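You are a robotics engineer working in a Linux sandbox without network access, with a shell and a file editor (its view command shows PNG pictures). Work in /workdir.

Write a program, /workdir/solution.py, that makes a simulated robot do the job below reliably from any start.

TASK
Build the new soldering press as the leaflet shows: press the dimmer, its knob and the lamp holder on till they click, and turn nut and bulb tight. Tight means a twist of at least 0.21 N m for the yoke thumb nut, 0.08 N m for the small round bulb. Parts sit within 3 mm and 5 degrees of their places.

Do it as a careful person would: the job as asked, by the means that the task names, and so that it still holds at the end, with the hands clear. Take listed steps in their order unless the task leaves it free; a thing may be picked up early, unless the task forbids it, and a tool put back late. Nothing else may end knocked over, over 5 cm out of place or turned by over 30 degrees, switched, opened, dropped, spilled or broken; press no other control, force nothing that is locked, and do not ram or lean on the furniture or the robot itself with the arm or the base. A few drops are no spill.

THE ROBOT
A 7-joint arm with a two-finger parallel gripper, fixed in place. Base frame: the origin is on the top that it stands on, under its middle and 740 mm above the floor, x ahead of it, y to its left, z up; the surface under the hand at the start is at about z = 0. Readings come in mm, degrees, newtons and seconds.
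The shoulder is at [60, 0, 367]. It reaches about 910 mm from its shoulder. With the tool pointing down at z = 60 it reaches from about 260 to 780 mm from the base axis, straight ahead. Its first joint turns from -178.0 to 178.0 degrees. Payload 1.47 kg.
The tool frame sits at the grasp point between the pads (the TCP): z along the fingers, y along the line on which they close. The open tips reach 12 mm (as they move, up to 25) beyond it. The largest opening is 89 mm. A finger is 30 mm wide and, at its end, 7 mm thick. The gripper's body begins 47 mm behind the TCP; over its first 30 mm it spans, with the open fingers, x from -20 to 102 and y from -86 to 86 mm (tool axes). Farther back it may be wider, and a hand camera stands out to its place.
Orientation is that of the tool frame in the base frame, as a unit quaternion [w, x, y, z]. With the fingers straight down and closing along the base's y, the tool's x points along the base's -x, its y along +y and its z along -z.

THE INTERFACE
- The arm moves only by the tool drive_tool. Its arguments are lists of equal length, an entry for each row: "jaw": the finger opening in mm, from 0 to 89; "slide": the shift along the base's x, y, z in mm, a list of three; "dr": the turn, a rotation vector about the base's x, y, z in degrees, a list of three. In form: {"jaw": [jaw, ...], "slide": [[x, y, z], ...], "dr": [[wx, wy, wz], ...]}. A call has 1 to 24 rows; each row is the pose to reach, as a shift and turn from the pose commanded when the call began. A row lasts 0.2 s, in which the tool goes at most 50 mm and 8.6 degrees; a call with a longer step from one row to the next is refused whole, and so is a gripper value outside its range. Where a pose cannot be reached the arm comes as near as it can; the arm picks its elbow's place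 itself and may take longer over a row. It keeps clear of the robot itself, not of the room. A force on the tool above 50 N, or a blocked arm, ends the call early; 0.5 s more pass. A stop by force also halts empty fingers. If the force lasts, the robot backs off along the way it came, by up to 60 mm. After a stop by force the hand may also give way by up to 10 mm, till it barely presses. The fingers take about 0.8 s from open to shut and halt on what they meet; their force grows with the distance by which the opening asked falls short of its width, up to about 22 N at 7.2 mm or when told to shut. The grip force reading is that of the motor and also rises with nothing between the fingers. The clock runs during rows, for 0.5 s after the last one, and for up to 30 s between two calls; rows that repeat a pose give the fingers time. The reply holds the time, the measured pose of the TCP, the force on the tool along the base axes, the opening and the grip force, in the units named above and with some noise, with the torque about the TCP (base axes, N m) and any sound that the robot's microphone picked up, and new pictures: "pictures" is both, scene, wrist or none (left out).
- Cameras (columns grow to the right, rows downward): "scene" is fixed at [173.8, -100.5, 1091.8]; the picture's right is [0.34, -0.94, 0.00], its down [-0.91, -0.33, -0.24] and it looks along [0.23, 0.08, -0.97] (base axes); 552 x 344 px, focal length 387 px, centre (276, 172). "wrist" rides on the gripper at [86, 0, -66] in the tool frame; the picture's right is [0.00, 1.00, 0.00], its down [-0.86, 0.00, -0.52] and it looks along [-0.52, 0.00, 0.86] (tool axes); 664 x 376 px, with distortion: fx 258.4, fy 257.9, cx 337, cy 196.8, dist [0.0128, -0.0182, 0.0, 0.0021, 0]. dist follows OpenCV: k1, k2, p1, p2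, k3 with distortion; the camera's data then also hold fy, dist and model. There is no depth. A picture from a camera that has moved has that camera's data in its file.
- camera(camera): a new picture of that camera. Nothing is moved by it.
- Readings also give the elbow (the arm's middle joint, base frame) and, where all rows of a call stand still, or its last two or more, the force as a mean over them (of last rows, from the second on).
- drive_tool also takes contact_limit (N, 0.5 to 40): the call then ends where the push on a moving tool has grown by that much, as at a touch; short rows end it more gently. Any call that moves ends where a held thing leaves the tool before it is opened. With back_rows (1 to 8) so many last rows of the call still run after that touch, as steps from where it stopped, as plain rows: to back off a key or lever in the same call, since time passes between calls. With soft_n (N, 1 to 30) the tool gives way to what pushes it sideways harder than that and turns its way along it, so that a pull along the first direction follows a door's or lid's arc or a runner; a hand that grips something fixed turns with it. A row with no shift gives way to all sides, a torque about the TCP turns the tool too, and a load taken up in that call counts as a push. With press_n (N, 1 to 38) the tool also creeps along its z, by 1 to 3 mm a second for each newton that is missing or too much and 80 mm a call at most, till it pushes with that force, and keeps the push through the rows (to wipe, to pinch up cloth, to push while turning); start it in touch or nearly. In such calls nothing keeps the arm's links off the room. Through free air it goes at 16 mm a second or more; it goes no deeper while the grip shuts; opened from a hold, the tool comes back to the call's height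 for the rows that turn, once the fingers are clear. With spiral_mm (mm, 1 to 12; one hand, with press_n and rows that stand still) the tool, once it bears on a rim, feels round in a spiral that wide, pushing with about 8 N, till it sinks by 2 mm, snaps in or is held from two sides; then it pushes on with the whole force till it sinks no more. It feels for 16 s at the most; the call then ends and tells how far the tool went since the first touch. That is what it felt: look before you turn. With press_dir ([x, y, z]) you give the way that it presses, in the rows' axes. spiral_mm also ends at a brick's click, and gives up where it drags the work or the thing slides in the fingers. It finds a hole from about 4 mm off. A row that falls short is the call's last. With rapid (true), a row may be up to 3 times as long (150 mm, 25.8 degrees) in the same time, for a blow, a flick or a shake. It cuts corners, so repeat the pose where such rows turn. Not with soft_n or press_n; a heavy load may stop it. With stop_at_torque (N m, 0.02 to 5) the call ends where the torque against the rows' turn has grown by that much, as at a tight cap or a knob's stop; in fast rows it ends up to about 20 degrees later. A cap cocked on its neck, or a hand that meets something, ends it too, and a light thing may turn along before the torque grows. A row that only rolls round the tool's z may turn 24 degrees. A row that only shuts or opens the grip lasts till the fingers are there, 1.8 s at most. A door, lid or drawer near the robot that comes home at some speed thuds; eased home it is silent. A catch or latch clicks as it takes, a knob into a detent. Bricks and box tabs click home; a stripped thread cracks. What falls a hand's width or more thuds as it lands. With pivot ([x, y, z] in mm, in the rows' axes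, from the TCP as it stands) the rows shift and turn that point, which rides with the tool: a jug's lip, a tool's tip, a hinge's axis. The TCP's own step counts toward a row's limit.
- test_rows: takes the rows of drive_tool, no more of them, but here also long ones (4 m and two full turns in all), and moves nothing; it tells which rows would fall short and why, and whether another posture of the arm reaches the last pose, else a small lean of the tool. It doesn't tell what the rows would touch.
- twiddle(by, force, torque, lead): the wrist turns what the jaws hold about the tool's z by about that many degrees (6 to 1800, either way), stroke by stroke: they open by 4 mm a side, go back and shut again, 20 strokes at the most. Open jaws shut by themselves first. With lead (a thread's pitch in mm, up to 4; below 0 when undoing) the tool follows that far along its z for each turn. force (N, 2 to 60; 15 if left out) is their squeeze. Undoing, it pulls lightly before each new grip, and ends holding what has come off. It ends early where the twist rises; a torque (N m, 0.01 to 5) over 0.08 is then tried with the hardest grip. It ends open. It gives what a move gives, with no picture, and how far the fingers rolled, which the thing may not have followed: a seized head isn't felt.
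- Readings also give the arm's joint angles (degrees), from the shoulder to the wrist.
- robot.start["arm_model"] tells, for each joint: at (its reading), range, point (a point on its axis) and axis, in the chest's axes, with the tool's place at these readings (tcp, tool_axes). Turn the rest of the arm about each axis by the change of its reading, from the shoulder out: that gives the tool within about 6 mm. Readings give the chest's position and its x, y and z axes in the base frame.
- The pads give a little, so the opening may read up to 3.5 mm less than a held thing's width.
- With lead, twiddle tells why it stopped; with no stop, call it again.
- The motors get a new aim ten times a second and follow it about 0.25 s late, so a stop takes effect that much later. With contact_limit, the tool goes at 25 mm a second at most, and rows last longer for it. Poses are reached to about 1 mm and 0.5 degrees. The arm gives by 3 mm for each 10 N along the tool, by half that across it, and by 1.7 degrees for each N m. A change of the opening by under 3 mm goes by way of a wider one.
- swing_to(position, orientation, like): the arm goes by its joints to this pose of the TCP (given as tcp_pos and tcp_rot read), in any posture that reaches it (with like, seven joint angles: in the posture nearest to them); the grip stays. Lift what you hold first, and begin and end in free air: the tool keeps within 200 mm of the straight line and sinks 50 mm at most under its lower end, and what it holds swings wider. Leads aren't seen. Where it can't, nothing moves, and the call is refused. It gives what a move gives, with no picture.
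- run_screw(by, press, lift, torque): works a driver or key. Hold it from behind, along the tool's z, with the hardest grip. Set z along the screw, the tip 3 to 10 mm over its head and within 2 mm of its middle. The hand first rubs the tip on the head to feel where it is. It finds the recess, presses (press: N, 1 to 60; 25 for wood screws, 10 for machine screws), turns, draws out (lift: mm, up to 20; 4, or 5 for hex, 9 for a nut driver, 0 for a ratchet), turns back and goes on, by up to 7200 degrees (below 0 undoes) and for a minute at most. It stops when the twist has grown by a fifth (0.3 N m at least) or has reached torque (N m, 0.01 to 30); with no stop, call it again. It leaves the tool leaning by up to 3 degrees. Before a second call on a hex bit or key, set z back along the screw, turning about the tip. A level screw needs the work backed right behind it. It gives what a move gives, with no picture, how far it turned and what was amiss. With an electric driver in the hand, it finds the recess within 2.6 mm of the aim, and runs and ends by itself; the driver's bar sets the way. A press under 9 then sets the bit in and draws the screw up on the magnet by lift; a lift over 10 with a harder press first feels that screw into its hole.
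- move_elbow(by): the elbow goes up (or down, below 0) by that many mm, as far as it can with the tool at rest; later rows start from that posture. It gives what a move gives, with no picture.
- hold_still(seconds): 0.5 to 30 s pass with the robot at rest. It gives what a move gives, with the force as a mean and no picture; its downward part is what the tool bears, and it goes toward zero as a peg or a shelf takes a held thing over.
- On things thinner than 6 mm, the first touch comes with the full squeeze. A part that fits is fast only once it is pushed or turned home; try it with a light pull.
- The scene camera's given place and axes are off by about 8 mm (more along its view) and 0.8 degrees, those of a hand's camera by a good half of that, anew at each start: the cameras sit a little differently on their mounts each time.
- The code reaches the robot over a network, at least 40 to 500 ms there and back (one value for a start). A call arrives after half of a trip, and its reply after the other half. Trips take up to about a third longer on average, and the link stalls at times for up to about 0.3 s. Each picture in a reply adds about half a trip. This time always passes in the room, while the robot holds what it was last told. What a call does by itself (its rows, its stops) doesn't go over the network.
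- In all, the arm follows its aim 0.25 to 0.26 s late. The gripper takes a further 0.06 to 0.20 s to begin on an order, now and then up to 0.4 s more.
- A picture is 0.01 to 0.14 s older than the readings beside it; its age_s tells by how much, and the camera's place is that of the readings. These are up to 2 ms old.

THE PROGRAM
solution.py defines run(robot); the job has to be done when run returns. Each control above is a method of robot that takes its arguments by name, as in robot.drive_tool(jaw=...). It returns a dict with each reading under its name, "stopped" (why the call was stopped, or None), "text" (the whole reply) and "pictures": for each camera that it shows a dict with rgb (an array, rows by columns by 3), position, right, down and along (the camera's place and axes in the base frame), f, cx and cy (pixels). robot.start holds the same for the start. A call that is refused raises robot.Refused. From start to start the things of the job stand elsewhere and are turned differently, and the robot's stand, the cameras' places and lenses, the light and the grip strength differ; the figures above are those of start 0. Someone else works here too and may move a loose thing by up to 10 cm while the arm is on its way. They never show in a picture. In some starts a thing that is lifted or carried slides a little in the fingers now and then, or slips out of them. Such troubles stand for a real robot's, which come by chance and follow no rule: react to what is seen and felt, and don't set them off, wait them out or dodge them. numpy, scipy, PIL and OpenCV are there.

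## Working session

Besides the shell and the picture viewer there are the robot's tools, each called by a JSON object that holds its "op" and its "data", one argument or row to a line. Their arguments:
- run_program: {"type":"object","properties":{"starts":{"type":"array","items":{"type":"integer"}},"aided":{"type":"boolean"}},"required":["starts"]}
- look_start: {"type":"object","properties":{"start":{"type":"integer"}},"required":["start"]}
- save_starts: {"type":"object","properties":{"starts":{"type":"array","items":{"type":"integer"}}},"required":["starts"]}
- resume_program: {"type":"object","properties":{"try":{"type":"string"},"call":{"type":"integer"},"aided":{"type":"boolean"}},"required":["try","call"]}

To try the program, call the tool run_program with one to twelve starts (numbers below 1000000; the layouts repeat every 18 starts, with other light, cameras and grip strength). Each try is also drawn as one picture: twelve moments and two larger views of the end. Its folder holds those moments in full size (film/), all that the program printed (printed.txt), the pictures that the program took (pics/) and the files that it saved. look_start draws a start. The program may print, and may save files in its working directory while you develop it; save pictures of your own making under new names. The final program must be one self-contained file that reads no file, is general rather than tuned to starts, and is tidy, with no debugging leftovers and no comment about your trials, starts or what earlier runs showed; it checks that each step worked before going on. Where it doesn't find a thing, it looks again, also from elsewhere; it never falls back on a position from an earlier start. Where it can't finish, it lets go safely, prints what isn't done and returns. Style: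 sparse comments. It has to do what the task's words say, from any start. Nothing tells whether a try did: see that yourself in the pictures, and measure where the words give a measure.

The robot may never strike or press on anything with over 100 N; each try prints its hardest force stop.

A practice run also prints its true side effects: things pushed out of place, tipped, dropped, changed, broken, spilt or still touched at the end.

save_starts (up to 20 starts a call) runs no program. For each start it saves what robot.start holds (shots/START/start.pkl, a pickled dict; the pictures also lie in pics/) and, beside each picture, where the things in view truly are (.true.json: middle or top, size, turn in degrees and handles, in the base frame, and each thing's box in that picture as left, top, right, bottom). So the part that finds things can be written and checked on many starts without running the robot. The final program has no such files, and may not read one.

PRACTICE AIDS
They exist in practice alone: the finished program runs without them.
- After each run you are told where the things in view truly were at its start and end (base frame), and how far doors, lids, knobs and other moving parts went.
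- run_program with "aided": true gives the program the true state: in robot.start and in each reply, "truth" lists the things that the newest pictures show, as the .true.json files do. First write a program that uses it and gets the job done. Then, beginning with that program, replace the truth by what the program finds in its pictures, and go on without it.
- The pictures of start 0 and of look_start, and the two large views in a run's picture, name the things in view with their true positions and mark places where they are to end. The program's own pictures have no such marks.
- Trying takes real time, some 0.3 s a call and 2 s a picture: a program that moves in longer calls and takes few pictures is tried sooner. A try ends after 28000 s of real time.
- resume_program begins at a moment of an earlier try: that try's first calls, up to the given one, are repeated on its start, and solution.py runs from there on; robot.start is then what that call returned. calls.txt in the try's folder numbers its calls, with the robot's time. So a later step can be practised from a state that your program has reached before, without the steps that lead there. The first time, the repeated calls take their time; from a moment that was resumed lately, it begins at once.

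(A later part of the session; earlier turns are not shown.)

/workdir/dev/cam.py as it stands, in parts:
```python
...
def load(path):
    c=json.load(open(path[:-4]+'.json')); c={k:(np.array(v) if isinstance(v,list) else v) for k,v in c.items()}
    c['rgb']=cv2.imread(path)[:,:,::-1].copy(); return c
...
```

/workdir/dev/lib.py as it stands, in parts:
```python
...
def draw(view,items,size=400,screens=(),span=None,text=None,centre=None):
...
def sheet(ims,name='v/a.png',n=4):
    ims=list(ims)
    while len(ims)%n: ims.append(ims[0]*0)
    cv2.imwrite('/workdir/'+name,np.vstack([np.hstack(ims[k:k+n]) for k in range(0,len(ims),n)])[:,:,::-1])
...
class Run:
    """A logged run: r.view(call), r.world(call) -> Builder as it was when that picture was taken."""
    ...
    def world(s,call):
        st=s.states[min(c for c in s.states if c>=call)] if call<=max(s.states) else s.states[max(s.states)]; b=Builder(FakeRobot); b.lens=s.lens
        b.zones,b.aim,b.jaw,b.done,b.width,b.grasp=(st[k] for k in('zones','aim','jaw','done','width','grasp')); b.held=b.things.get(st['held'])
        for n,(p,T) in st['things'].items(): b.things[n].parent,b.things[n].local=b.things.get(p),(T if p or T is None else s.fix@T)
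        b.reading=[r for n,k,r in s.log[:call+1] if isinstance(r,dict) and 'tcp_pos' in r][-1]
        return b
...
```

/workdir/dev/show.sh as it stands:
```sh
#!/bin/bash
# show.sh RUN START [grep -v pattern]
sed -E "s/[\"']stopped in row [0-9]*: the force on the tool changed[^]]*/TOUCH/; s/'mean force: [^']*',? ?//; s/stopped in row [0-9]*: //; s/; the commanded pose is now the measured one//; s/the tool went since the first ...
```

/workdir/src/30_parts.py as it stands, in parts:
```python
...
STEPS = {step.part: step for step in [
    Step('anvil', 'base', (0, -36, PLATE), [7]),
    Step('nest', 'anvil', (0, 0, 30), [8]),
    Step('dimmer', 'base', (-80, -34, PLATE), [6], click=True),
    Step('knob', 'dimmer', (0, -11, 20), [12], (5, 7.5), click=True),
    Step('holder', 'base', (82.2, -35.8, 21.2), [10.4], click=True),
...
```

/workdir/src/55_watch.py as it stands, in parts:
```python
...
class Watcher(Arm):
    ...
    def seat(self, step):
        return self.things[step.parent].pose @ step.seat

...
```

```bash
cd /workdir; for s in 34 35 32; do echo "--- $s"; bash dev/show.sh 33 $s "in hand\|refit\|  at\|HEARD\|STOP" 130 | sed -n '/INJECTED DROP anvil/,/===== nest/p'; done; echo; bash dev/show.sh 33 30 "in hand\|refit\|HEARD\|STOP\|seated. [^n]\|nest" 130 | sed -n '/INJECTED DROP nut/,$p'
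```

```text
--- 34
67/105s drag INJECTED DROP anvil [374.5 26.3 18.2] in base [80.9 -296.7 18.2]
anvil: the anvil slipped out of the fingers
80/122s ===== anvil
89/131s found anvil 0.83 [377.2 10.7 13.9] [0.3]
95/139s close anvil 2 score 0.92 support 0.55 n 280 (1.3 3.8) [-0.0 14.8]
95/139s plan anvil slant 40 hold 1.1 take 3.0 ahead 2.3  [0.0 19.3 38.1]
101/149s before anvil score 1.04 support 0.61 n 134 (1.8 0.9) (0.4 0.4)
104/154s closed 40.1 40 28.1 [-0.4 0.1 0.4]
105/154s held anvil 0.35 [-0.3 -0.1 -0.1]
111/165s held anvil 0.39 [0.9 0.1 1.0]
113/167s held anvil 0.46 [-1.6 0.1 -1.4]
143/204s seated? anvil score 0.86 support 0.40 n 234 [0.1 0.7 0.2] tilt 1.1
143/204s ===== nest
--- 35
52/85s drag INJECTED DROP anvil [364.9 -206.8 28.8] in base [9.8 -158.5 28.8]
anvil: the anvil slipped out of the fingers
66/108s ===== anvil
76/120s found anvil 0.92 [376.3 -197.4 14.4] [0.4]
82/128s close anvil 2 score 0.98 support 0.52 n 318 (1.4 2.7) [-0.0 15.8]
82/128s plan anvil slant 40 hold 1.1 take 2.6 ahead 2.4  [0.0 19.3 38.1]
88/139s before anvil score 0.87 support 0.48 n 129 (2.0 1.0) (0.5 0.6)
91/144s closed 39.9 40 27.7 [0.3 -0.1 0.1]
92/144s held anvil 0.34 [-0.0 0.0 0.2]
98/156s held anvil 0.28 [0.1 0.1 0.2]
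134/205s held anvil 0.38 [0.2 -0.0 0.5]
167/252s seated? anvil score 0.71 support 0.38 n 258 [-0.5 1.0 -1.1] tilt 1.7
167/252s ===== nest
--- 32
55/89s drag INJECTED DROP anvil [532.3 -465.7 88.0] in base [260.6 -172.8 88.0]
anvil: the anvil slipped out of the fingers
68/106s ===== anvil
78/118s found anvil 0.91 [532.6 -464.3 -0.7] [10.0]
85/128s close anvil 2 score 1.07 support 0.68 n 290 (1.6 1.1) [1.0 -0.1]
85/128s plan anvil slant 0 hold 0.7 take 0.1 ahead 0.3  [0.0 0.0 41.1]
91/136s before anvil score 0.73 support 0.68 n 165 (1.2 1.1) (0.7 1.1)
96/142s closed 40.1 40 28.2 [0.0 -0.0 0.2]
97/142s held anvil 0.50 [-0.1 0.1 0.1]
anvil: the anvil slipped out of the fingers
113/164s ===== anvil
122/175s found anvil 0.39 [600.7 -137.1 66.0] [-9.2]
139/195s found anvil 0.91 [522.6 -406.7 -0.4] [10.0]
146/209s close anvil 2 score 1.10 support 0.72 n 296 (0.8 1.4) [1.0 0.2]
146/209s plan anvil slant 0 hold 0.7 take 0.1 ahead 0.3  [0.0 0.0 41.1]
152/218s before anvil score 1.15 support 0.69 n 165 (0.5 1.1) (0.5 0.7)
155/223s closed 40.2 40 27.2 [0.1 -0.0 0.3]
156/223s held anvil 0.65 [-0.0 0.1 0.0]
161/231s held anvil 0.50 [-0.3 0.3 3.6]
173/247s seated? anvil score 0.62 support 0.55 n 289 [0.4 -0.6 -0.3] tilt 0.5
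173/247s ===== nest

779/1173s drag INJECTED DROP nut [374.6 -176.9 67.5] in base [-4.2 -130.7 67.9]
nut: the nut slipped out of the fingers
794/1196s ===== nut
804/1208s found nut 0.65 [364.1 -143.3 -4.2] [10.0]
812/1227s close nut 2 score 0.77 support 0.64 n 176 (2.1 2.6) [1.0 -5.9]
812/1227s plan nut slant 0 hold 3.7 take 1.4 ahead 0.3  [0.0 0.0 34.4]
818/1243s before nut score 0.41 support 0.50 n 89 (1.4 0.2) (0.1 0.6)
822/1249s closed 30.3 29.8 28.3 [0.0 0.1 0.2]
823/1249s held nut 0.41 [-0.6 -0.0 -0.5]
828/1258s held nut 0.57 [-0.3 -0.1 0.3]
830/1262s   at [-0.2 -0.9 11.4] F [-0.7 0.1 -0.1] touch
832/1264s   at [-0.2 -0.9 6.5] F [-0.1 -0.6 -0.3] 
838/1270s seated? nut score 0.75 support 0.54 n 162 [0.4 -0.6 -4.5] tilt 0.9
841/1274s seated? nut score 0.69 support 0.50 n 165 [0.3 -0.9 -4.2] tilt 1.5
845/1279s seated? nut score 0.80 support 0.58 n 163 [-0.2 -0.8 -4.4] tilt 0.5
nut: the nut is not in its seat
858/1303s ===== nut
869/1317s found nut 0.62 [482.5 -196.2 46.2] [-1.2]
876/1328s close nut 2 score 0.57 support 0.21 n 124 (4.8 7.2) [-0.2 45.7]
876/1328s plan nut slant 30 hold 2.6 take 4.5 ahead 2.2  [0.0 10.5 28.6]
882/1340s before nut score 0.10 support 0.05 n 98 (1.4 0.5) (1.2 0.7)
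nut: the nut is no longer there
893/1356s ===== nut
904/1372s found nut 0.57 [410.9 -96.8 45.9] [0.0]
911/1382s close nut 2 score 0.47 support 0.12 n 184 (3.9 5.9) [0.0 49.6]
923/1404s found nut 0.73 [509.6 -48.4 208.8] [10.0]
929/1411s close nut 2 score 0.78 support 0.52 n 149 (1.9 4.9) [1.0 207.1]
929/1411s plan nut slant 0 hold 3.7 take 0.9 ahead 0.3  [0.0 0.0 34.4]
933/1416s before nut score 1.14 support 0.81 n 57 (1.6 0.4) (0.5 1.2)
936/1421s closed 29.7 29.8 28.2 [-0.2 0.0 0.3]
937/1421s held nut 0.44 [-0.0 -0.0 0.2]
941/1426s held nut 0.38 [-0.4 -0.1 -0.9]
949/1436s   at [-0.2 0.2 13.4] F [0.2 0.1 -0.1] touch
951/1438s   at [-0.1 1.3 14.5] F [-0.4 1.0 0.0] touch
953/1442s   at [-0.8 -0.3 4.6] F [-0.6 -0.5 -0.9] 
959/1448s seated? nut score 0.86 support 0.61 n 152 [-0.5 -1.0 -4.5] tilt 2.2
962/1452s seated? nut score 0.88 support 0.60 n 145 [-1.0 -0.7 -5.0] tilt 1.1
968/1461s seated? nut score 0.82 support 0.57 n 148 [-1.3 -0.5 -4.8] tilt 1.9
nut: the nut is not in its seat
978/1475s ===== nut
988/1488s found nut 0.99 [509.6 -48.4 207.4] [10.0]
994/1497s close nut 2 score 0.83 support 0.56 n 158 (0.8 2.2) [1.0 207.5]
994/1497s plan nut slant 0 hold 2.5 take 1.6 ahead 0.6  [0.0 0.0 31.4]
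998/1504s before nut score 0.44 support 0.41 n 83 (0.7 0.1) (0.3 1.4)
1001/1508s closed 29.1 29.8 27.8 [-0.0 -0.1 -0.1]
1002/1508s held nut 0.38 [0.1 -0.1 0.1]
1007/1518s held nut 0.53 [-0.4 -0.2 0.2]
1009/1523s   at [0.2 0.2 5.8] F [-0.2 0.6 -1.3] 
1015/1530s seated? nut score 0.86 support 0.61 n 168 [0.8 0.5 -3.8] tilt 1.8
1018/1534s seated? nut score 0.87 support 0.63 n 168 [0.1 -0.1 -4.6] tilt 1.1
1021/1537s seated? nut score 0.80 support 0.56 n 163 [-0.3 -0.3 -4.3] tilt 1.3
nut: the nut is not in its seat
1034/1559s ===== nut
1045/1575s found nut 0.63 [483.2 -196.6 46.1] [-1.2]
1052/1586s close nut 2 score 0.57 support 0.22 n 124 (4.6 5.9) [-0.2 44.7]
1052/1586s plan nut slant 30 hold 2.6 take 6.3 ahead 2.3  [0.0 10.5 28.6]
1058/1598s before nut score 0.08 support 0.05 n 99 (0.4 0.4) (0.2 0.5)
nut: the nut is no longer there
Not done: nut, guard, iron
```

```bash
cd /workdir; cat src/47_search.py; sed -n '/^def fit(/,/^def likeness\|^def colour_match/p' src/45_fitting.py; cat > dev/t27.py <<'E'
exec(open('dev/lib.py').read())
ims=[]
for run,calls,name in (((33,34),(95,101,143),'anvil'),((33,35),(82,88,167),'anvil')):
    r=Run(*run)
    for c in calls:
        cs=[k for k in sorted(r.views) if k<=c][-2 if c!=calls[1] else -1:]; w=r.world(c+(1 if c!=calls[1] else 0)); p=w.parts[name]
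        T=w.seat(STEPS[name]) if c==calls[2] else r.world(calls[1]).parts[name].pose
        for k in cs[-2 if c==calls[0] else -1:]: ims.append(draw(r.views[k],[(p.shape,T)],300,span=110,text=str(k)))
sheet(ims)
E
python dev/t27.py
```

```text
# ---------------------------------------------------------------- searching the bench

def thinned(rows, count):
    return rows[np.linspace(0, len(rows) - 1, min(len(rows), count)).astype(int)]


class Chart:
    """The edges and colours that several views show, laid flat at any height over a stretch of the bench."""
    MARGIN = 70

    def __init__(self, views, T, half, cell=2.0, screens=(), rise=4.0):
        self.views, self.T, self.step = views, T, np.array([cell, cell, rise])
        xs, ys = (np.arange(-h, h + 0.1, cell) for h in half)
        self.grid = np.stack(np.broadcast_arrays(xs, ys[:, None], 0.0), -1)
        self.images = [np.dstack([cv2.GaussianBlur(view.tone, (0, 0), 0.4 * cell * view.focus[0] / view.eye[2]),
                                  view.open_sight(screens)]) for view in views]
        self.maps = {}

    def lay(self, level):
        points = apply(self.T, self.grid + level * self.step * Z).astype(np.float32)
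        sums, total = np.zeros(points.shape[:2] + (5,), np.float32), 1e-4
        for view, image in zip(self.views, self.images):
            flat = cv2.remap(image, view.project(points).astype(np.float32), None, cv2.INTER_LINEAR)
            sight = view.eye.astype(np.float32) - points
            weight = cv2.erode(flat[..., 3], None) * (sight[..., 2] ** 2 / (sight * sight).sum(2)) ** 2
            gx, gy = (cv2.Sobel(flat[..., :3], -1, i, 1 - i, scale=1 / 8) for i in (1, 0))
            a, b = (gx * gx - gy * gy).sum(2), 2 * (gx * gy).sum(2)
            size = np.hypot(a, b) + 40
            rgb = np.maximum((flat[..., :3] / 16) ** 2 - 6, 0) * view.lens.gain
            sums += np.dstack([a / size, b / size, rgb]) * weight[..., None]
            total = total + weight
        self.maps[level, 'rgb'] = sums[..., 2:] / total[..., None]
        for k in (0, 1):
            self.maps[level, k] = np.pad(sums[..., k] / (total + 0.15), self.MARGIN)

    def map(self, level, key):
        """Edges by twice their bearing (key 0 and 1), or the likeness to a colour."""
        if (level, 'rgb') not in self.maps:
            self.lay(level)
        if (level, key) not in self.maps:
            self.maps[level, key] = np.pad(likeness(self.maps[level, 'rgb'], key), self.MARGIN)
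        return self.maps[level, key]

    def search(self, shape, rest, yaws, count=4, apart=12.0):
        """The poses in which the shape, seen from above, fits best."""
        h, w = self.grid.shape[:2]
        best, which = np.full((h, w), -1, np.float32), np.zeros((h, w))
        eye = apply(inv(rest), 1e5 * Z)
        points, across, shown = shape.contour(eye)
        shown[shown] = ~hidden(points[shown], eye, moved(np.eye(4), shape.blocks, -0.25))
        edges = thinned(np.hstack([points, across])[shown], 120)
        spots = shape.spots[shape.spots[:, 3:6] @ rest[2, :3] > 0.5]
        spots = thinned(spots[~hidden(spots[:, :3] + spots[:, 3:6], eye, shape.blocks)], 24)
        for yaw in yaws:
            T = turn(Z, yaw) @ rest
            normals = edges[:, 3:] @ T[:3, :3].T
            twice = 2 * np.arctan2(normals[:, 1], normals[:, 0])
            keys = [0] * len(edges) + [1] * len(edges) + [tuple(colour) for colour in spots[:, 6:]]
            shares = np.concatenate([np.cos(twice) / len(edges), np.sin(twice) / len(edges),
                                     np.full(len(spots), 0.5 / max(len(spots), 1))])
            cells = np.round(apply(T, np.vstack([edges[:, :3], edges[:, :3], spots[:, :3]])) / self.step).astype(int)
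            score = np.zeros((h, w), np.float32)
            for (i, j, level), key, share in zip(cells + (self.MARGIN, self.MARGIN, 0), keys, shares):
                cv2.scaleAdd(self.map(level, key)[j:j + h, i:i + w], share, score, score)
            which[score > best] = yaw
            np.maximum(best, score, best)
        found = []
        for _ in range(count):
            j, i = np.unravel_index(best.argmax(), best.shape)
            found.append((best[j, i], self.T @ shift(self.grid[j, i]) @ turn(Z, which[j, i]) @ rest))
            cv2.circle(best, (int(i), int(j)), int(apart / self.step[0]), -1, -1)
        return found
def fit(shape, start, views, slack, screens=(), axes=np.eye(4), pivot=None, widths=(4, 2, 1, 0.6)):
    """The pose near the start at which the shape's edges lie on the pictures' edges.

    slack holds the expected errors of the start: three shifts and three turns along the given axes.
    """
    pivot = apply(start, shape.creases[:, :3].mean(0)) if pivot is None else pivot
    basis = np.kron(np.eye(2), axes[:3, :3]) * np.multiply(slack, [1, 1, 1] + [np.pi / 180] * 3)
    x, T = np.zeros(6), start
    for width in widths:
        rows, found = [], []
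        for view in views:
            points, across, _ = view.visible(shape, T, screens)
            if len(points) > 3:
                where, strength, slope = view.edges_near(points, across, np.ceil(2.2 * width))
                rows.append(np.hstack([slope, np.cross(points - pivot - basis[:3] @ x, slope)]) @ basis)
                found.append((where, strength))
        if not rows:
            return Fit(start, 0.0, 0, np.array(slack, float))
        J, dx = np.vstack(rows), np.zeros(6)
        where, strength = (np.vstack(column) for column in zip(*found))
        for _ in range(6):
            miss, trust = pulls(where, strength, J @ dx, width)
            W = J.T * trust / (0.6 + 0.35 * width) ** 2
            H = W @ J + np.eye(6)
            dx = dx + np.linalg.solve(H, W @ miss - x - dx)
        x = x + dx
        twist = basis @ x
        T = shift(twist[:3]) @ about(pivot, turn(np.degrees(twist[3:]))) @ start
    trust = pulls(where, strength, J @ dx, 0.8)[1]
    return Fit(T, trust.mean(), len(trust), np.sqrt(np.diag(np.linalg.inv(H))) * slack)


def colour_match(shape, T, views, screens=()):
```

View /workdir/v/a.png

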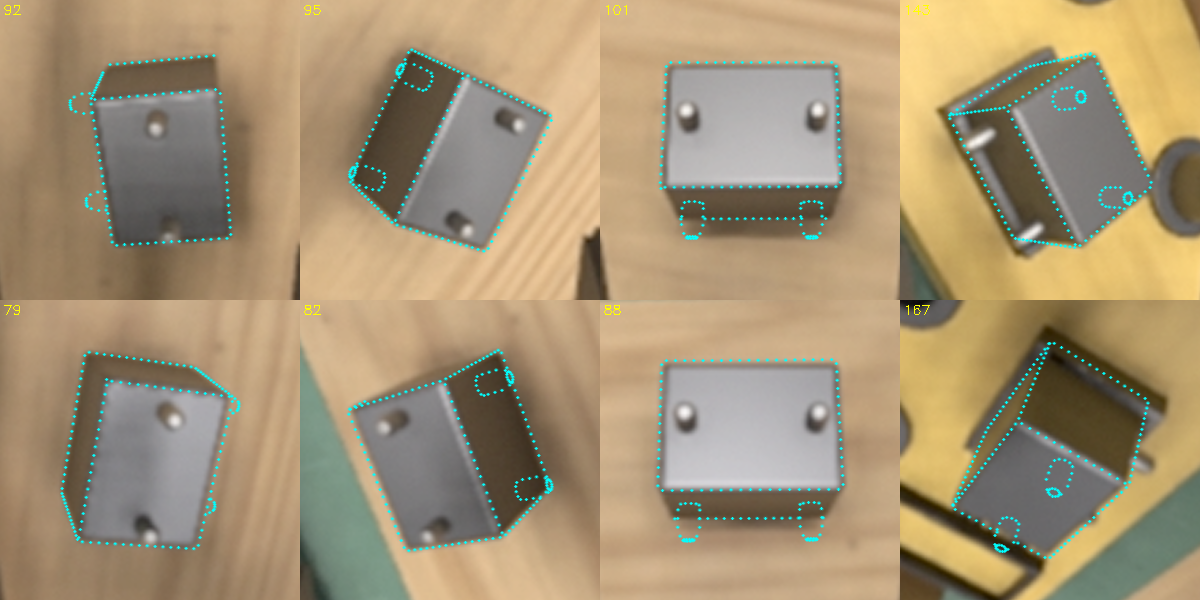

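```bash
cd /workdir; cat > dev/t28.py <<'E'
exec(open('dev/lib.py').read())
ims=[]
for run,calls,name,span in (((33,29),(762,929),'right rod',330),((33,33),(747,),'left rod',330),((33,34),(362,),'knob',200)):
    r=Run(*run)
    for c in calls:
        cs=[k for k in sorted(r.views) if k<=c][-4 if 'rod' in name else -2:][:2]; w=r.world(cs[-1]); p=w.parts[name]
        for k in cs: ims.append(draw(r.views[k],[(p.shape,p.pose)],330,span=span,text='%s %d'%(run[1],k)))
sheet(ims)
E
python dev/t28.py; ls runs/033_start35/film; bash dev/show.sh 33 35 | grep "found left spacer" | head -12
```

```text
00_0s.png
01_68s.png
02_118s.png
03_168s.png
04_261s.png
05_410s.png
06_627s.png
07_813s.png
08_1004s.png
09_1176s.png
10_1449s.png
11_1699s.png
674/929s found left spacer 0.62 [239.0 186.7 2.4] [10.0]
692/947s found left spacer 0.53 [877.5 -216.8 -3.0] [10.0]
709/968s found left spacer 0.46 [649.4 10.0 37.9] [0.3]
728/993s found left spacer 0.48 [884.4 -217.7 -2.0] [10.0]
747/1016s found left spacer 0.48 [878.9 -216.4 -4.9] [10.0]
764/1038s found left spacer 0.42 [648.4 12.1 34.9] [0.2]
792/1077s found left spacer 0.54 [628.9 -38.6 44.9] [0.6]
811/1100s found left spacer 0.55 [877.3 -217.1 -3.0] [10.0]
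828/1123s found left spacer 0.46 [649.4 9.9 37.7] [0.4]
847/1147s found left spacer 0.44 [884.4 -217.5 -1.2] [10.0]
866/1171s found left spacer 0.50 [878.4 -216.3 -4.0] [10.0]
883/1191s found left spacer 0.44 [649.5 10.1 37.9] [0.3]
```

View /workdir/v/a.png

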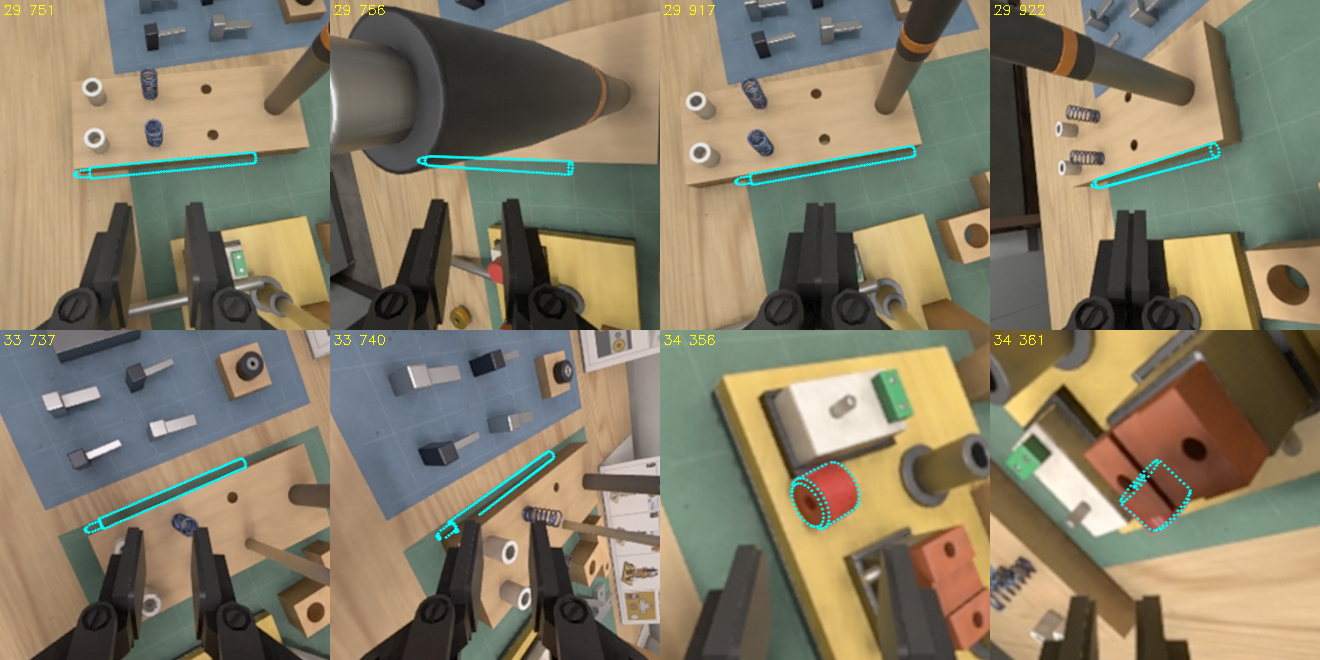

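View /workdir/runs/033_start35/film.png

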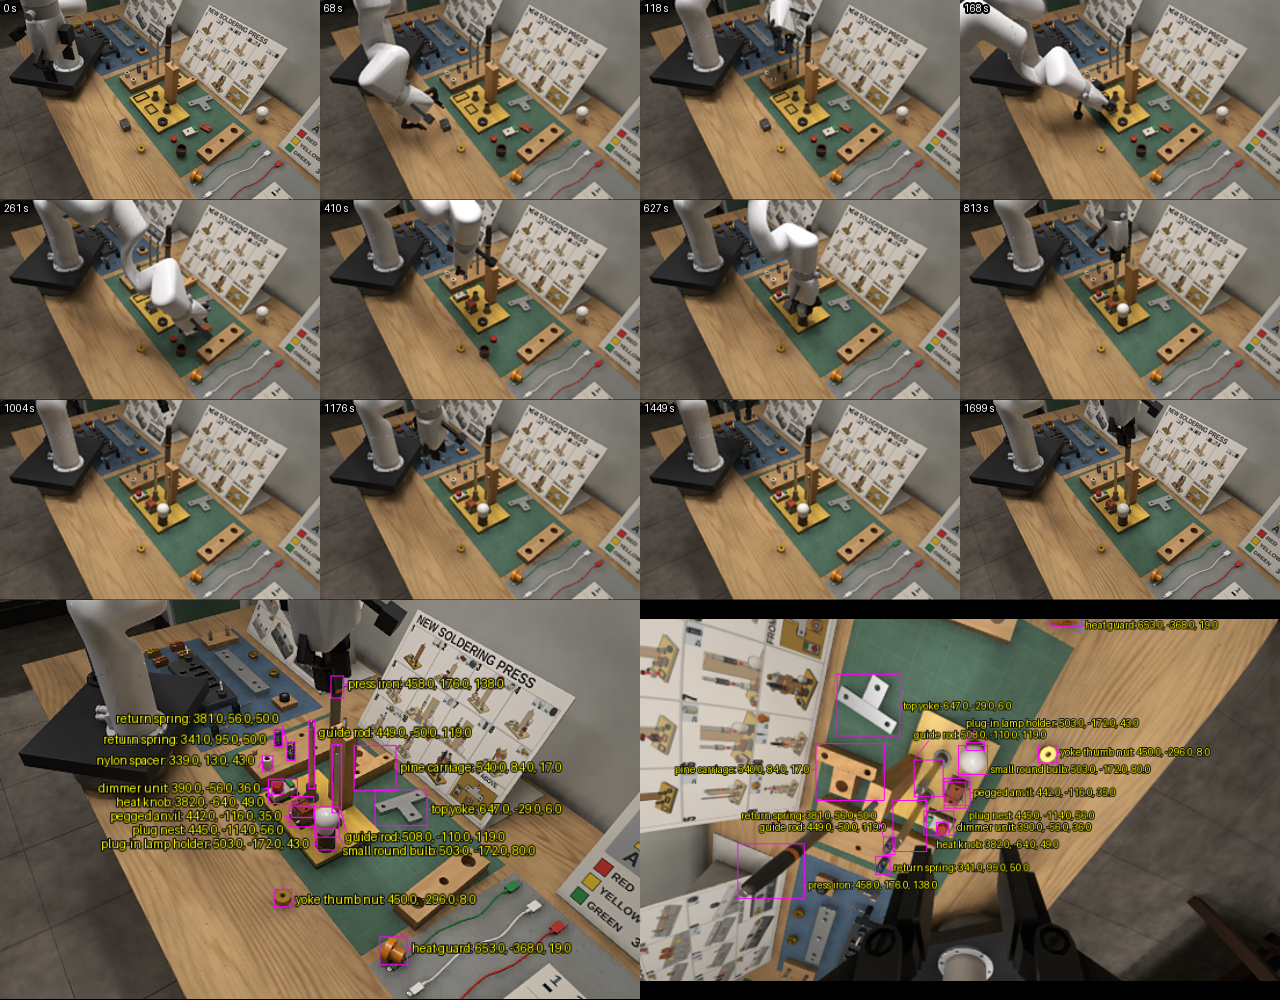

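```bash
cd /workdir; cat > dev/t29.py <<'E'
import pickle,numpy as np
for run in ('019_start14','021_start10','021_start14','026_start0','032_start26','033_start32'):
    log=pickle.load(open('/workdir/runs/%s/log.pkl'%run,'rb')); grip=None; prev=None
    for i,(n,kw,r) in enumerate(log):
        if not isinstance(r,dict) or 'tcp_pos' not in r: continue
        if prev is not None and kw.get('jaw',[1])[0]==0 and prev['grasp_force']<5 and r['opening']>8: grip=(i,r)
        if grip and prev['opening']>8 and prev['grasp_force']>15 and (r['opening']<prev['opening']-6 or 'left the tool' in (r['stopped'] or '')):
            print(run,i,n,'dt %.1f..%.1f'%(prev['t']-grip[1]['t'],r['t']-grip[1]['t']),'from',grip[1]['tcp_pos'],'prev',prev['tcp_pos'],'now',r['tcp_pos'],prev['opening'],r.get('heard'),(r['stopped'] or '')[:45]); grip=None
        prev=r
E
python dev/t29.py
```

```text
019_start14 126 drive_tool dt 0.0..2.8 from [347.4, -293.3, 35.3] prev [347.4, -293.3, 35.3] now [348.4, -294.2, 56.3] 53.8 None stopped in row 4: the held thing left the too
021_start10 281 drive_tool dt 1.9..5.2 from [437.2, -91.0, 33.9] prev [437.0, -90.7, 54.1] now [345.0, -181.0, 162.1] 35.7 None stopped in row 9: the held thing left the too
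021_start14 55 drive_tool dt 1.9..3.5 from [532.8, -466.0, 41.4] prev [531.6, -465.6, 60.8] now [531.1, -466.5, 141.0] 40.2 None 
026_start0 727 swing_to dt 6.3..8.5 from [321.9, 200.6, 181.5] prev [321.7, 200.2, 422.9] now [437.9, -39.8, 423.5] 12.1 thud the held thing left the tool; the commanded p
032_start26 731 drive_tool dt 1.5..5.0 from [431.8, 303.4, 30.1] prev [431.3, 303.2, 49.6] now [431.0, 304.6, 261.9] 32.1 thud stopped in row 11: the held thing left the to
033_start32 100 swing_to dt 3.3..5.6 from [531.7, -464.9, 40.8] prev [531.0, -464.1, 141.2] now [448.1, -188.4, 140.2] 40.1 None the held thing left the tool; the commanded p
033_start32 321 drive_tool dt 1.7..3.3 from [272.7, -332.1, 33.1] prev [272.3, -332.9, 52.7] now [271.2, -332.2, 133.1] 35.1 thud 
```

```bash
cd /workdir; cat src/20_shapes.py; sed -n '1,/^def fit(/p' src/45_fitting.py
```

```text
# ---------------------------------------------------------------- shapes

CORNERS = np.array([(x, y, z) for x in (-1, 1) for y in (-1, 1) for z in (-1, 1)])


def block(x, y, z):
    low, high = np.array([x, y, z], float).T
    return shift((low + high) / 2), (high - low) / 2, False


def post(r, z, x=0.0, y=0.0):
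    return shift(x, y, sum(z) / 2), np.array([r, r, (z[1] - z[0]) / 2]), True


def moved(T, blocks, grow=0.0):
    return [(T @ B, half + grow, is_round) for B, half, is_round in blocks]


class Shape:
    """Edges and outlines to look for in pictures, and the blocks that make up the body."""

    def __init__(self, pitch=2.5, cover=1.0):
        self.pitch = pitch
        self.cover = cover  # the share of its outline that an open coil fills
        self.creases = np.zeros((0, 12))  # point, direction, normals of the two faces
        self.flanks = np.zeros((0, 6))  # axis x, y, height, radius, normal's radial and axial part
        self.domes = []
        self.blocks = []
        self.holes = []
        self.coats = {}

    def steps(self, length, least=1):
        n = max(least, int(length / self.pitch + 0.37))
        return (np.arange(n)[:, None] + 0.5) / n

    def crease(self, *columns):
        self.creases = np.vstack([self.creases, np.hstack(np.broadcast_arrays(*columns))])

    def edge(self, a, b, one, other):
        a, b = np.array(a, float), np.array(b, float)
        self.crease(a + self.steps(np.linalg.norm(b - a)) * (b - a), unit(b - a), one, other)

    def ring(self, r, z, x=0.0, y=0.0, one=(0, 1), other=(0, 1)):
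        a = 2 * np.pi * self.steps(2 * np.pi * r, 12)
        out = np.cos(a) * X + np.sin(a) * Y
        self.crease(r * out + (x, y, z), np.cross(Z, out), one[0] * out + one[1] * Z, other[0] * out + other[1] * Z)
        return self

    def bore(self, r, z, x=0.0, y=0.0, ends=(0, 1)):
        self.holes.append(post(r, z, x, y))
        for end in ends:
            self.ring(r, z[end], x, y, (0, 2 * end - 1), (0, 2 * end - 1))
        return self

    def paint(self, colour):
        """Gives this colour to the blocks that have none yet."""
        for i in range(len(self.blocks)):
            self.coats.setdefault(i, colour)
        return self

    @cached_property
    def bounds(self):
        points = np.vstack([self.creases[:, :3]] + [apply(T, CORNERS * half) for T, half, _ in self.blocks])
        return np.array([points.min(0), points.max(0)])

    @property
    def middle(self):
        return self.bounds.mean(0)

    @cached_property
    def balls(self):
        """Spheres that roughly fill the body."""
        found = []
        for T, half, is_round in self.blocks:
            r = half[0] if is_round and half[2] > half[0] else min(half.min(), 8)
            axes = [np.linspace(r - h, h - r, int(np.ceil(2 * (h - r) / max(r, 6))) + 1) for h in half]
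            p = np.stack(np.meshgrid(*axes), -1).reshape(-1, 3)
            if is_round:
                p[:, :2] *= np.minimum(1, (half[0] - r) / (np.hypot(p[:, :1], p[:, 1:2]) + 1e-9))
            found.append(np.column_stack([apply(T, p), np.full(len(p), r)]))
        return np.vstack(found)

    @cached_property
    def spots(self):
        """Points on the painted faces: place, normal, colour."""
        rng, found = np.random.default_rng(0), [np.zeros((0, 9))]
        for i, colour in self.coats.items():
            T, half, is_round = self.blocks[i]
            areas = np.array([half[1] * half[2], half[0] * half[2], half[0] * half[1]])
            n = int(8 * areas.sum() / self.pitch ** 2 / 3) + 1
            normal = np.eye(3)[rng.choice(3, n, p=areas / areas.sum())] * rng.choice((-1, 1), (n, 1))
            p = np.where(normal, normal * half, rng.uniform(-1, 1, (n, 3)) * np.maximum(half - 1.5, 0))
            if is_round:
                out, side = unit(rng.normal(size=(n, 3)) * (1, 1, 0)), normal[:, 2:] == 0
                p = out * np.where(side, half[0], (half[0] - 1.5) * np.sqrt(rng.random((n, 1)))) + p * Z
                normal = np.where(side, out, normal)
            p = apply(T, p)
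            others = self.blocks[:i] + self.blocks[i + 1:] + self.holes
            free = clearance(np.column_stack([p + normal, np.zeros(n)])[:, None], others) > 0.9
            found.append(np.hstack([p, normal @ T[:3, :3].T, np.tile(colour, (n, 1))])[free])
        return np.vstack(found)

    def prism(self, corners, z, foot=True):
        corners = np.column_stack([corners, np.zeros(len(corners))])
        sides = unit(np.cross(np.roll(corners, -1, 0) - corners, Z))
        for i, a in enumerate(corners):
            b = corners[(i + 1) % len(corners)]
            self.edge(a + z[1] * Z, b + z[1] * Z, sides[i], Z)
            if foot:
                self.edge(a + z[0] * Z, b + z[0] * Z, sides[i], -Z)
                self.edge(a + z[0] * Z, a + z[1] * Z, sides[i], sides[i - 1])
        return self

    def box(self, x, y, z, foot=True):
        self.blocks.append(block(x, y, z))
        return self.prism([(x[0], y[0]), (x[1], y[0]), (x[1], y[1]), (x[0], y[1])], z, foot)

    def tee(self, half_bar, half_depth, half_stem, stem_end, height):
        a, b, c = half_bar, half_depth, half_stem
        side = np.sign(stem_end)
        corners = side * np.array([(-a, -b), (a, -b), (a, b), (c, b), (c, abs(stem_end)), (-c, abs(stem_end)),
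                                   (-c, b), (-a, b)])
        self.blocks += [block((-a, a), (-b, b), (0, height)), block((-c, c), sorted((0, stem_end)), (0, height))]
        return self.prism(corners, (0, height))

    def lathe(self, profile, x=0.0, y=0.0, rims=None):
        """A round body from (radius, height) pairs, bottom to top. Its sharp bends, or those named, are edges."""
        p = np.array([(0, profile[0][1])] + list(profile) + [(0, profile[-1][1])], float)
        along = np.diff(p, axis=0)
        normal = unit(along[:, ::-1] * (1, -1))
        for i in range(len(along)):
            if (i and normal[i] @ normal[i - 1] < 0.8) if rims is None else i in rims:
                self.ring(p[i, 0], p[i, 1], x, y, normal[i - 1], normal[i])
            if along[i, 1] > 0:
                spots = p[i] + self.steps(np.linalg.norm(along[i])) * along[i]
                self.flanks = np.vstack([self.flanks] + [(x, y, z, r, *normal[i]) for r, z in spots])
                self.blocks.append(post(min(p[i:i + 2, 0]), p[i:i + 2, 1], x, y))
        return self

    def dome(self, r, z, lowest):
        self.domes.append((r, z, lowest))
        self.blocks += [post(0.8 * r, (z - 0.6 * r, z + 0.6 * r)), post(0.98 * r, (z - 0.2 * r, z + 0.2 * r))]
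        return self

    def add(self, other, T):
        creases = np.hstack([apply(T, other.creases[:, :3])] +
                            [other.creases[:, k:k + 3] @ T[:3, :3].T for k in (3, 6, 9)])
        self.creases = np.vstack([self.creases, creases])
        self.flanks = np.vstack([self.flanks, np.hstack([apply(T, other.flanks[:, :3]), other.flanks[:, 3:]])])
        self.blocks += moved(T, other.blocks)
        return self

    def contour(self, eye):
        """Points on the edges, the directions across them, and which face the eye."""
        c = self.creases
        sight = unit(eye - c[:, :3])
        facing = np.column_stack([(c[:, 6:9] * sight).sum(1), (c[:, 9:] * sight).sum(1)])
        points, across = [c[:, :3]], [unit(np.cross(c[:, 3:6], sight))]
        shown = [(facing.max(1) > 0.08) & (np.abs((c[:, 3:6] * sight).sum(1)) < 0.95)]
        f = self.flanks
        d = eye - f[:, :3]
        cos = (f[:, 3] - f[:, 5] * d[:, 2] / f[:, 4]) / np.maximum(np.hypot(d[:, 0], d[:, 1]), 1e-6)
        for side in (-1, 1):
            a = (np.arctan2(d[:, 1], d[:, 0]) + side * np.arccos(np.clip(cos, -1, 1)))[:, None]
            out = np.cos(a) * X + np.sin(a) * Y
            points.append(f[:, :3] + f[:, 3:4] * out)
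            across.append(f[:, 4:5] * out + f[:, 5:] * Z)
            shown.append((np.abs(cos) < 0.95) & (np.abs(unit(d)[:, 2]) < 0.975))
        for r, z, lowest in self.domes:
            d = eye - z * Z
            lean = r / np.linalg.norm(d)
            a = 2 * np.pi * self.steps(2 * np.pi * r)
            out = apply(swing_onto(Z, d), np.sqrt(1 - lean ** 2) * (np.cos(a) * X + np.sin(a) * Y) + lean * Z)
            points.append(z * Z + r * out)
            across.append(out)
            shown.append(points[-1][:, 2] > lowest)
        return np.vstack(points), np.vstack(across), np.concatenate(shown)


def hidden(points, eye, blocks):
    """Which points have a block between them and the eye."""
    if not blocks or not len(points):
        return np.zeros(len(points), bool)
    T, half, is_round = (np.array(column) for column in zip(*blocks))
    middle = points.mean(0)
    sight = unit(eye - middle)
    offset = T[:, :3, 3] - middle
    off_line = np.linalg.norm(offset - np.maximum(offset @ sight, 0)[:, None] * sight, axis=1)
    near = off_line < np.linalg.norm(half, axis=1) + np.linalg.norm(points - middle, axis=1).max()
    T, half, is_round = T[near], half[near][:, None], is_round[near]
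    p = (points - T[:, None, :3, 3]) @ T[:, :3, :3]
    d = (eye - T[:, None, :3, 3]) @ T[:, :3, :3] - p + 1e-7
    a, b = (-half - p) / d, (half - p) / d
    enter, leave = np.minimum(a, b).max(2), np.maximum(a, b).min(2)
    p, d, r = p[is_round, :, :2], d[is_round, :, :2], half[is_round, :, 0]
    dd, pd = (d * d).sum(2), (p * d).sum(2)
    root = np.sqrt(np.maximum(pd * pd - dd * ((p * p).sum(2) - r * r), 0))
    enter[is_round] = np.maximum(enter[is_round], (-pd - root) / dd)
    leave[is_round] = np.minimum(leave[is_round], (-pd + root) / dd)
    return (np.maximum(enter, 0) + 1e-4 < np.minimum(leave, 1)).any(0)


# ---------------------------------------------------------------- fitting shapes to pictures

def finger_blocks(opening):
    y, z = opening / 2, tip_reach(opening)
    one = [((-16.5, 16.5), (y - 0.6, y + 8), (z - 18, z + 1.2)), ((-17, 17), (y - 0.6, y + 15), (z - 45, z - 15)),
           ((-20, 20), (y - 1, y + 26), (z - 60, z - 38)), ((-20, 20), (y - 6, y + 44), (z - 100, z - 54))]
    return [block(x, sorted(side * np.array(ys)), zs) for x, ys, zs in one for side in (-1, 1)]


def likeness(rgb, colour):
    """How well pixels match a colour, from 0 to 1, whatever the shade or the glare."""
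    def hue(c):
        r, g, b = np.moveaxis(np.log(c + 25), -1, 0)
        return (r - g) / 0.085, (b - g) / 0.13, (r + g) / 0.6

    seen = hue(np.asarray(rgb, np.float32))
    misses = [sum((a - b) ** 2 for a, b in zip(seen, hue(np.hypot(colour, glare, dtype=np.float32))))
              for glare in (0, 45, 75)]
    return np.exp(-0.5 * np.min(misses, 0))


class Lens:
    """Corrections to a camera's given place and to its colours."""

    def __init__(self):
        self.mount, self.drift, self.gain = np.eye(4), np.eye(4), np.ones(3, np.float32)
        self.pairs = [np.eye(3, 7)]

    def compare(self, place, tool):
        """Learns how far, along the base's axes, the given places lie off those that the arm's readings imply."""
        self.pairs.append(np.column_stack([tool[:3, :3], np.eye(3), place - (tool @ CAMERA)[:3, 3]]))
        rows = np.vstack(self.pairs)
        self.drift = shift(-np.linalg.lstsq(rows[:, :6], rows[:, 6], rcond=None)[0][3:])


class View:
    def __init__(self, picture, lens, tool=None, opening=89.0):
        self.rgb = picture['rgb']
        self.given = frame(picture['right'], picture['down'], picture['along'], picture['position'])
        self.lens = lens
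        self.focus = np.array([picture['f'], picture.get('fy', picture['f'])])
        self.centre = np.array([picture['cx'], picture['cy']]) - 0.5
        self.dist = picture.get('dist', np.zeros(5))
        self.size = np.array(self.rgb.shape[1::-1])
        self.tool = tool
        self.fingers = [] if tool is None else moved(tool, finger_blocks(opening))
        self.tone = cv2.GaussianBlur(np.sqrt(self.rgb.astype(np.float32) + 6) * 16, (0, 0), 0.6)

    @property
    def camera(self):
        return self.lens.drift @ self.given @ self.lens.mount

    @property
    def eye(self):
        return self.camera[:3, 3]

    def project(self, points):
        p = apply(inv(self.camera), points)
        depth = np.maximum(p[..., 2], 1)
        x, y = np.clip(p[..., 0] / depth, -2, 2), np.clip(p[..., 1] / depth, -2, 2)
        k1, k2, p1, p2, k3 = self.dist
        r2 = x * x + y * y
        s = np.minimum(r2, 2.6)
        g = 1 + s * (k1 + s * (k2 + s * k3))
        bent = np.stack([x * g + 2 * p1 * x * y + p2 * (r2 + 2 * x * x),
                         y * g + 2 * p2 * x * y + p1 * (r2 + 2 * y * y)], -1)
        return self.centre + self.focus * bent

    def inside(self, pixels, margin=3):
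        return ((pixels > margin) & (pixels < self.size - 1 - margin)).all(-1)

    def sample(self, image, pixels):
        return cv2.remap(image, pixels.astype(np.float32), None, cv2.INTER_LINEAR, borderMode=cv2.BORDER_REPLICATE)

    def on_plane(self, pixels, height):
        flat = (np.asarray(pixels, float) - self.centre) / self.focus
        rays = np.concatenate([flat, np.ones(flat.shape[:-1] + (1,))], -1) @ self.camera[:3, :3].T
        return self.eye + rays * (height - self.eye[2]) / np.minimum(rays[..., 2:], -1e-3)

    def open_sight(self, screens):
        """1 where neither the fingers nor the screens are in the picture."""
        mask = np.ones(self.rgb.shape[:2], np.float32)
        for T, half, _ in self.fingers + list(screens):
            corners = apply(T, CORNERS * half)
            ahead = apply(inv(self.camera), corners)[:, 2] > 5
            if ahead.sum() > 2:
                cv2.fillConvexPoly(mask, cv2.convexHull(self.project(corners[ahead]).astype(np.int32)), 0)
        return mask

    def visible(self, shape, T, screens=()):
        points, across, shown = shape.contour(apply(inv(T), self.eye))
        points, across = apply(T, points), across @ T[:3, :3].T
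        shown &= self.inside(self.project(points))
        own = moved(T, shape.blocks, -0.25)
        shown[shown] = ~hidden(points[shown], self.eye, own + self.fingers + list(screens))
        return points[shown], across[shown], shown

    def colours(self, shape, T, screens=()):
        """The colours seen on the shape's upward faces, and those it is painted with."""
        points, normals = apply(T, shape.spots[:, :3]), shape.spots[:, 3:6] @ T[:3, :3].T
        shown = (normals[:, 2] > (0.5 if shape.cover == 1 else -1)) & self.inside(self.project(points))
        shown &= (normals * unit(self.eye - points)).sum(1) > 0.35
        shown[shown] = ~hidden((points + normals)[shown], self.eye,
                               moved(T, shape.blocks) + self.fingers + list(screens))
        columns, rows = np.round(self.project(points[shown])).astype(int).T
        return self.rgb[rows, columns] * self.lens.gain, shape.spots[shown, 6:]

    def edges_near(self, points, across, reach):
        """Offsets (px) and strengths of the edges found across each point, and how the offset moves with it."""
        pixels = self.project(points)
        slope = np.stack([self.project(points + 0.1 * e) - pixels for e in np.eye(3)], 2) * 10
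        along = unit(np.einsum('nij,nj->ni', slope, np.cross(across, unit(self.eye - points))))
        normal = along[:, ::-1] * (1, -1)
        offsets = np.arange(-reach - 1.5, reach + 1.6, 0.5)
        track = pixels[:, None] + offsets[:, None] * normal[:, None]
        left, middle, right = (self.sample(self.tone, track + s * along[:, None]) for s in (-1.2, 0, 1.2))
        mean = (left + middle + right) / 3
        step = np.linalg.norm(mean[:, 2:] - mean[:, :-2], axis=2)
        sideways = np.linalg.norm(left - right, axis=2)[:, 1:-1] / 2.4
        a, b, c = step[:, :-2], step[:, 1:-1], step[:, 2:]
        peak = (b >= a) & (b > c)
        where = offsets[2:-2] + 0.25 * (a - c) / np.minimum(a - 2 * b + c, -1e-6) * peak
        clean = np.maximum(b - 2 * sideways[:, 1:-1], 0)
        strength = peak * clean ** 2 / (clean ** 2 + 25) * (0.5 + 0.5 * b / (step.max(1, keepdims=True) + 1e-6))
        return where, strength, np.einsum('ni,nij->nj', normal, slope)


def pulls(where, strength, offset, width):
    """Each point's distance to its likeliest edge, and the trust in it."""
    miss = where - offset[:, None]
    weight = strength * np.exp(-0.5 * (miss / width) ** 2)
    total = weight.sum(1)
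    return (weight * miss).sum(1) / (total + 1e-9), weight.max(1) * np.minimum(total / (total + 0.02), 1)


class Fit:
    def __init__(self, pose, support, count, spread):
        self.pose, self.support, self.count, self.spread = pose, support, count, spread


def fit(shape, start, views, slack, screens=(), axes=np.eye(4), pivot=None, widths=(4, 2, 1, 0.6)):
```

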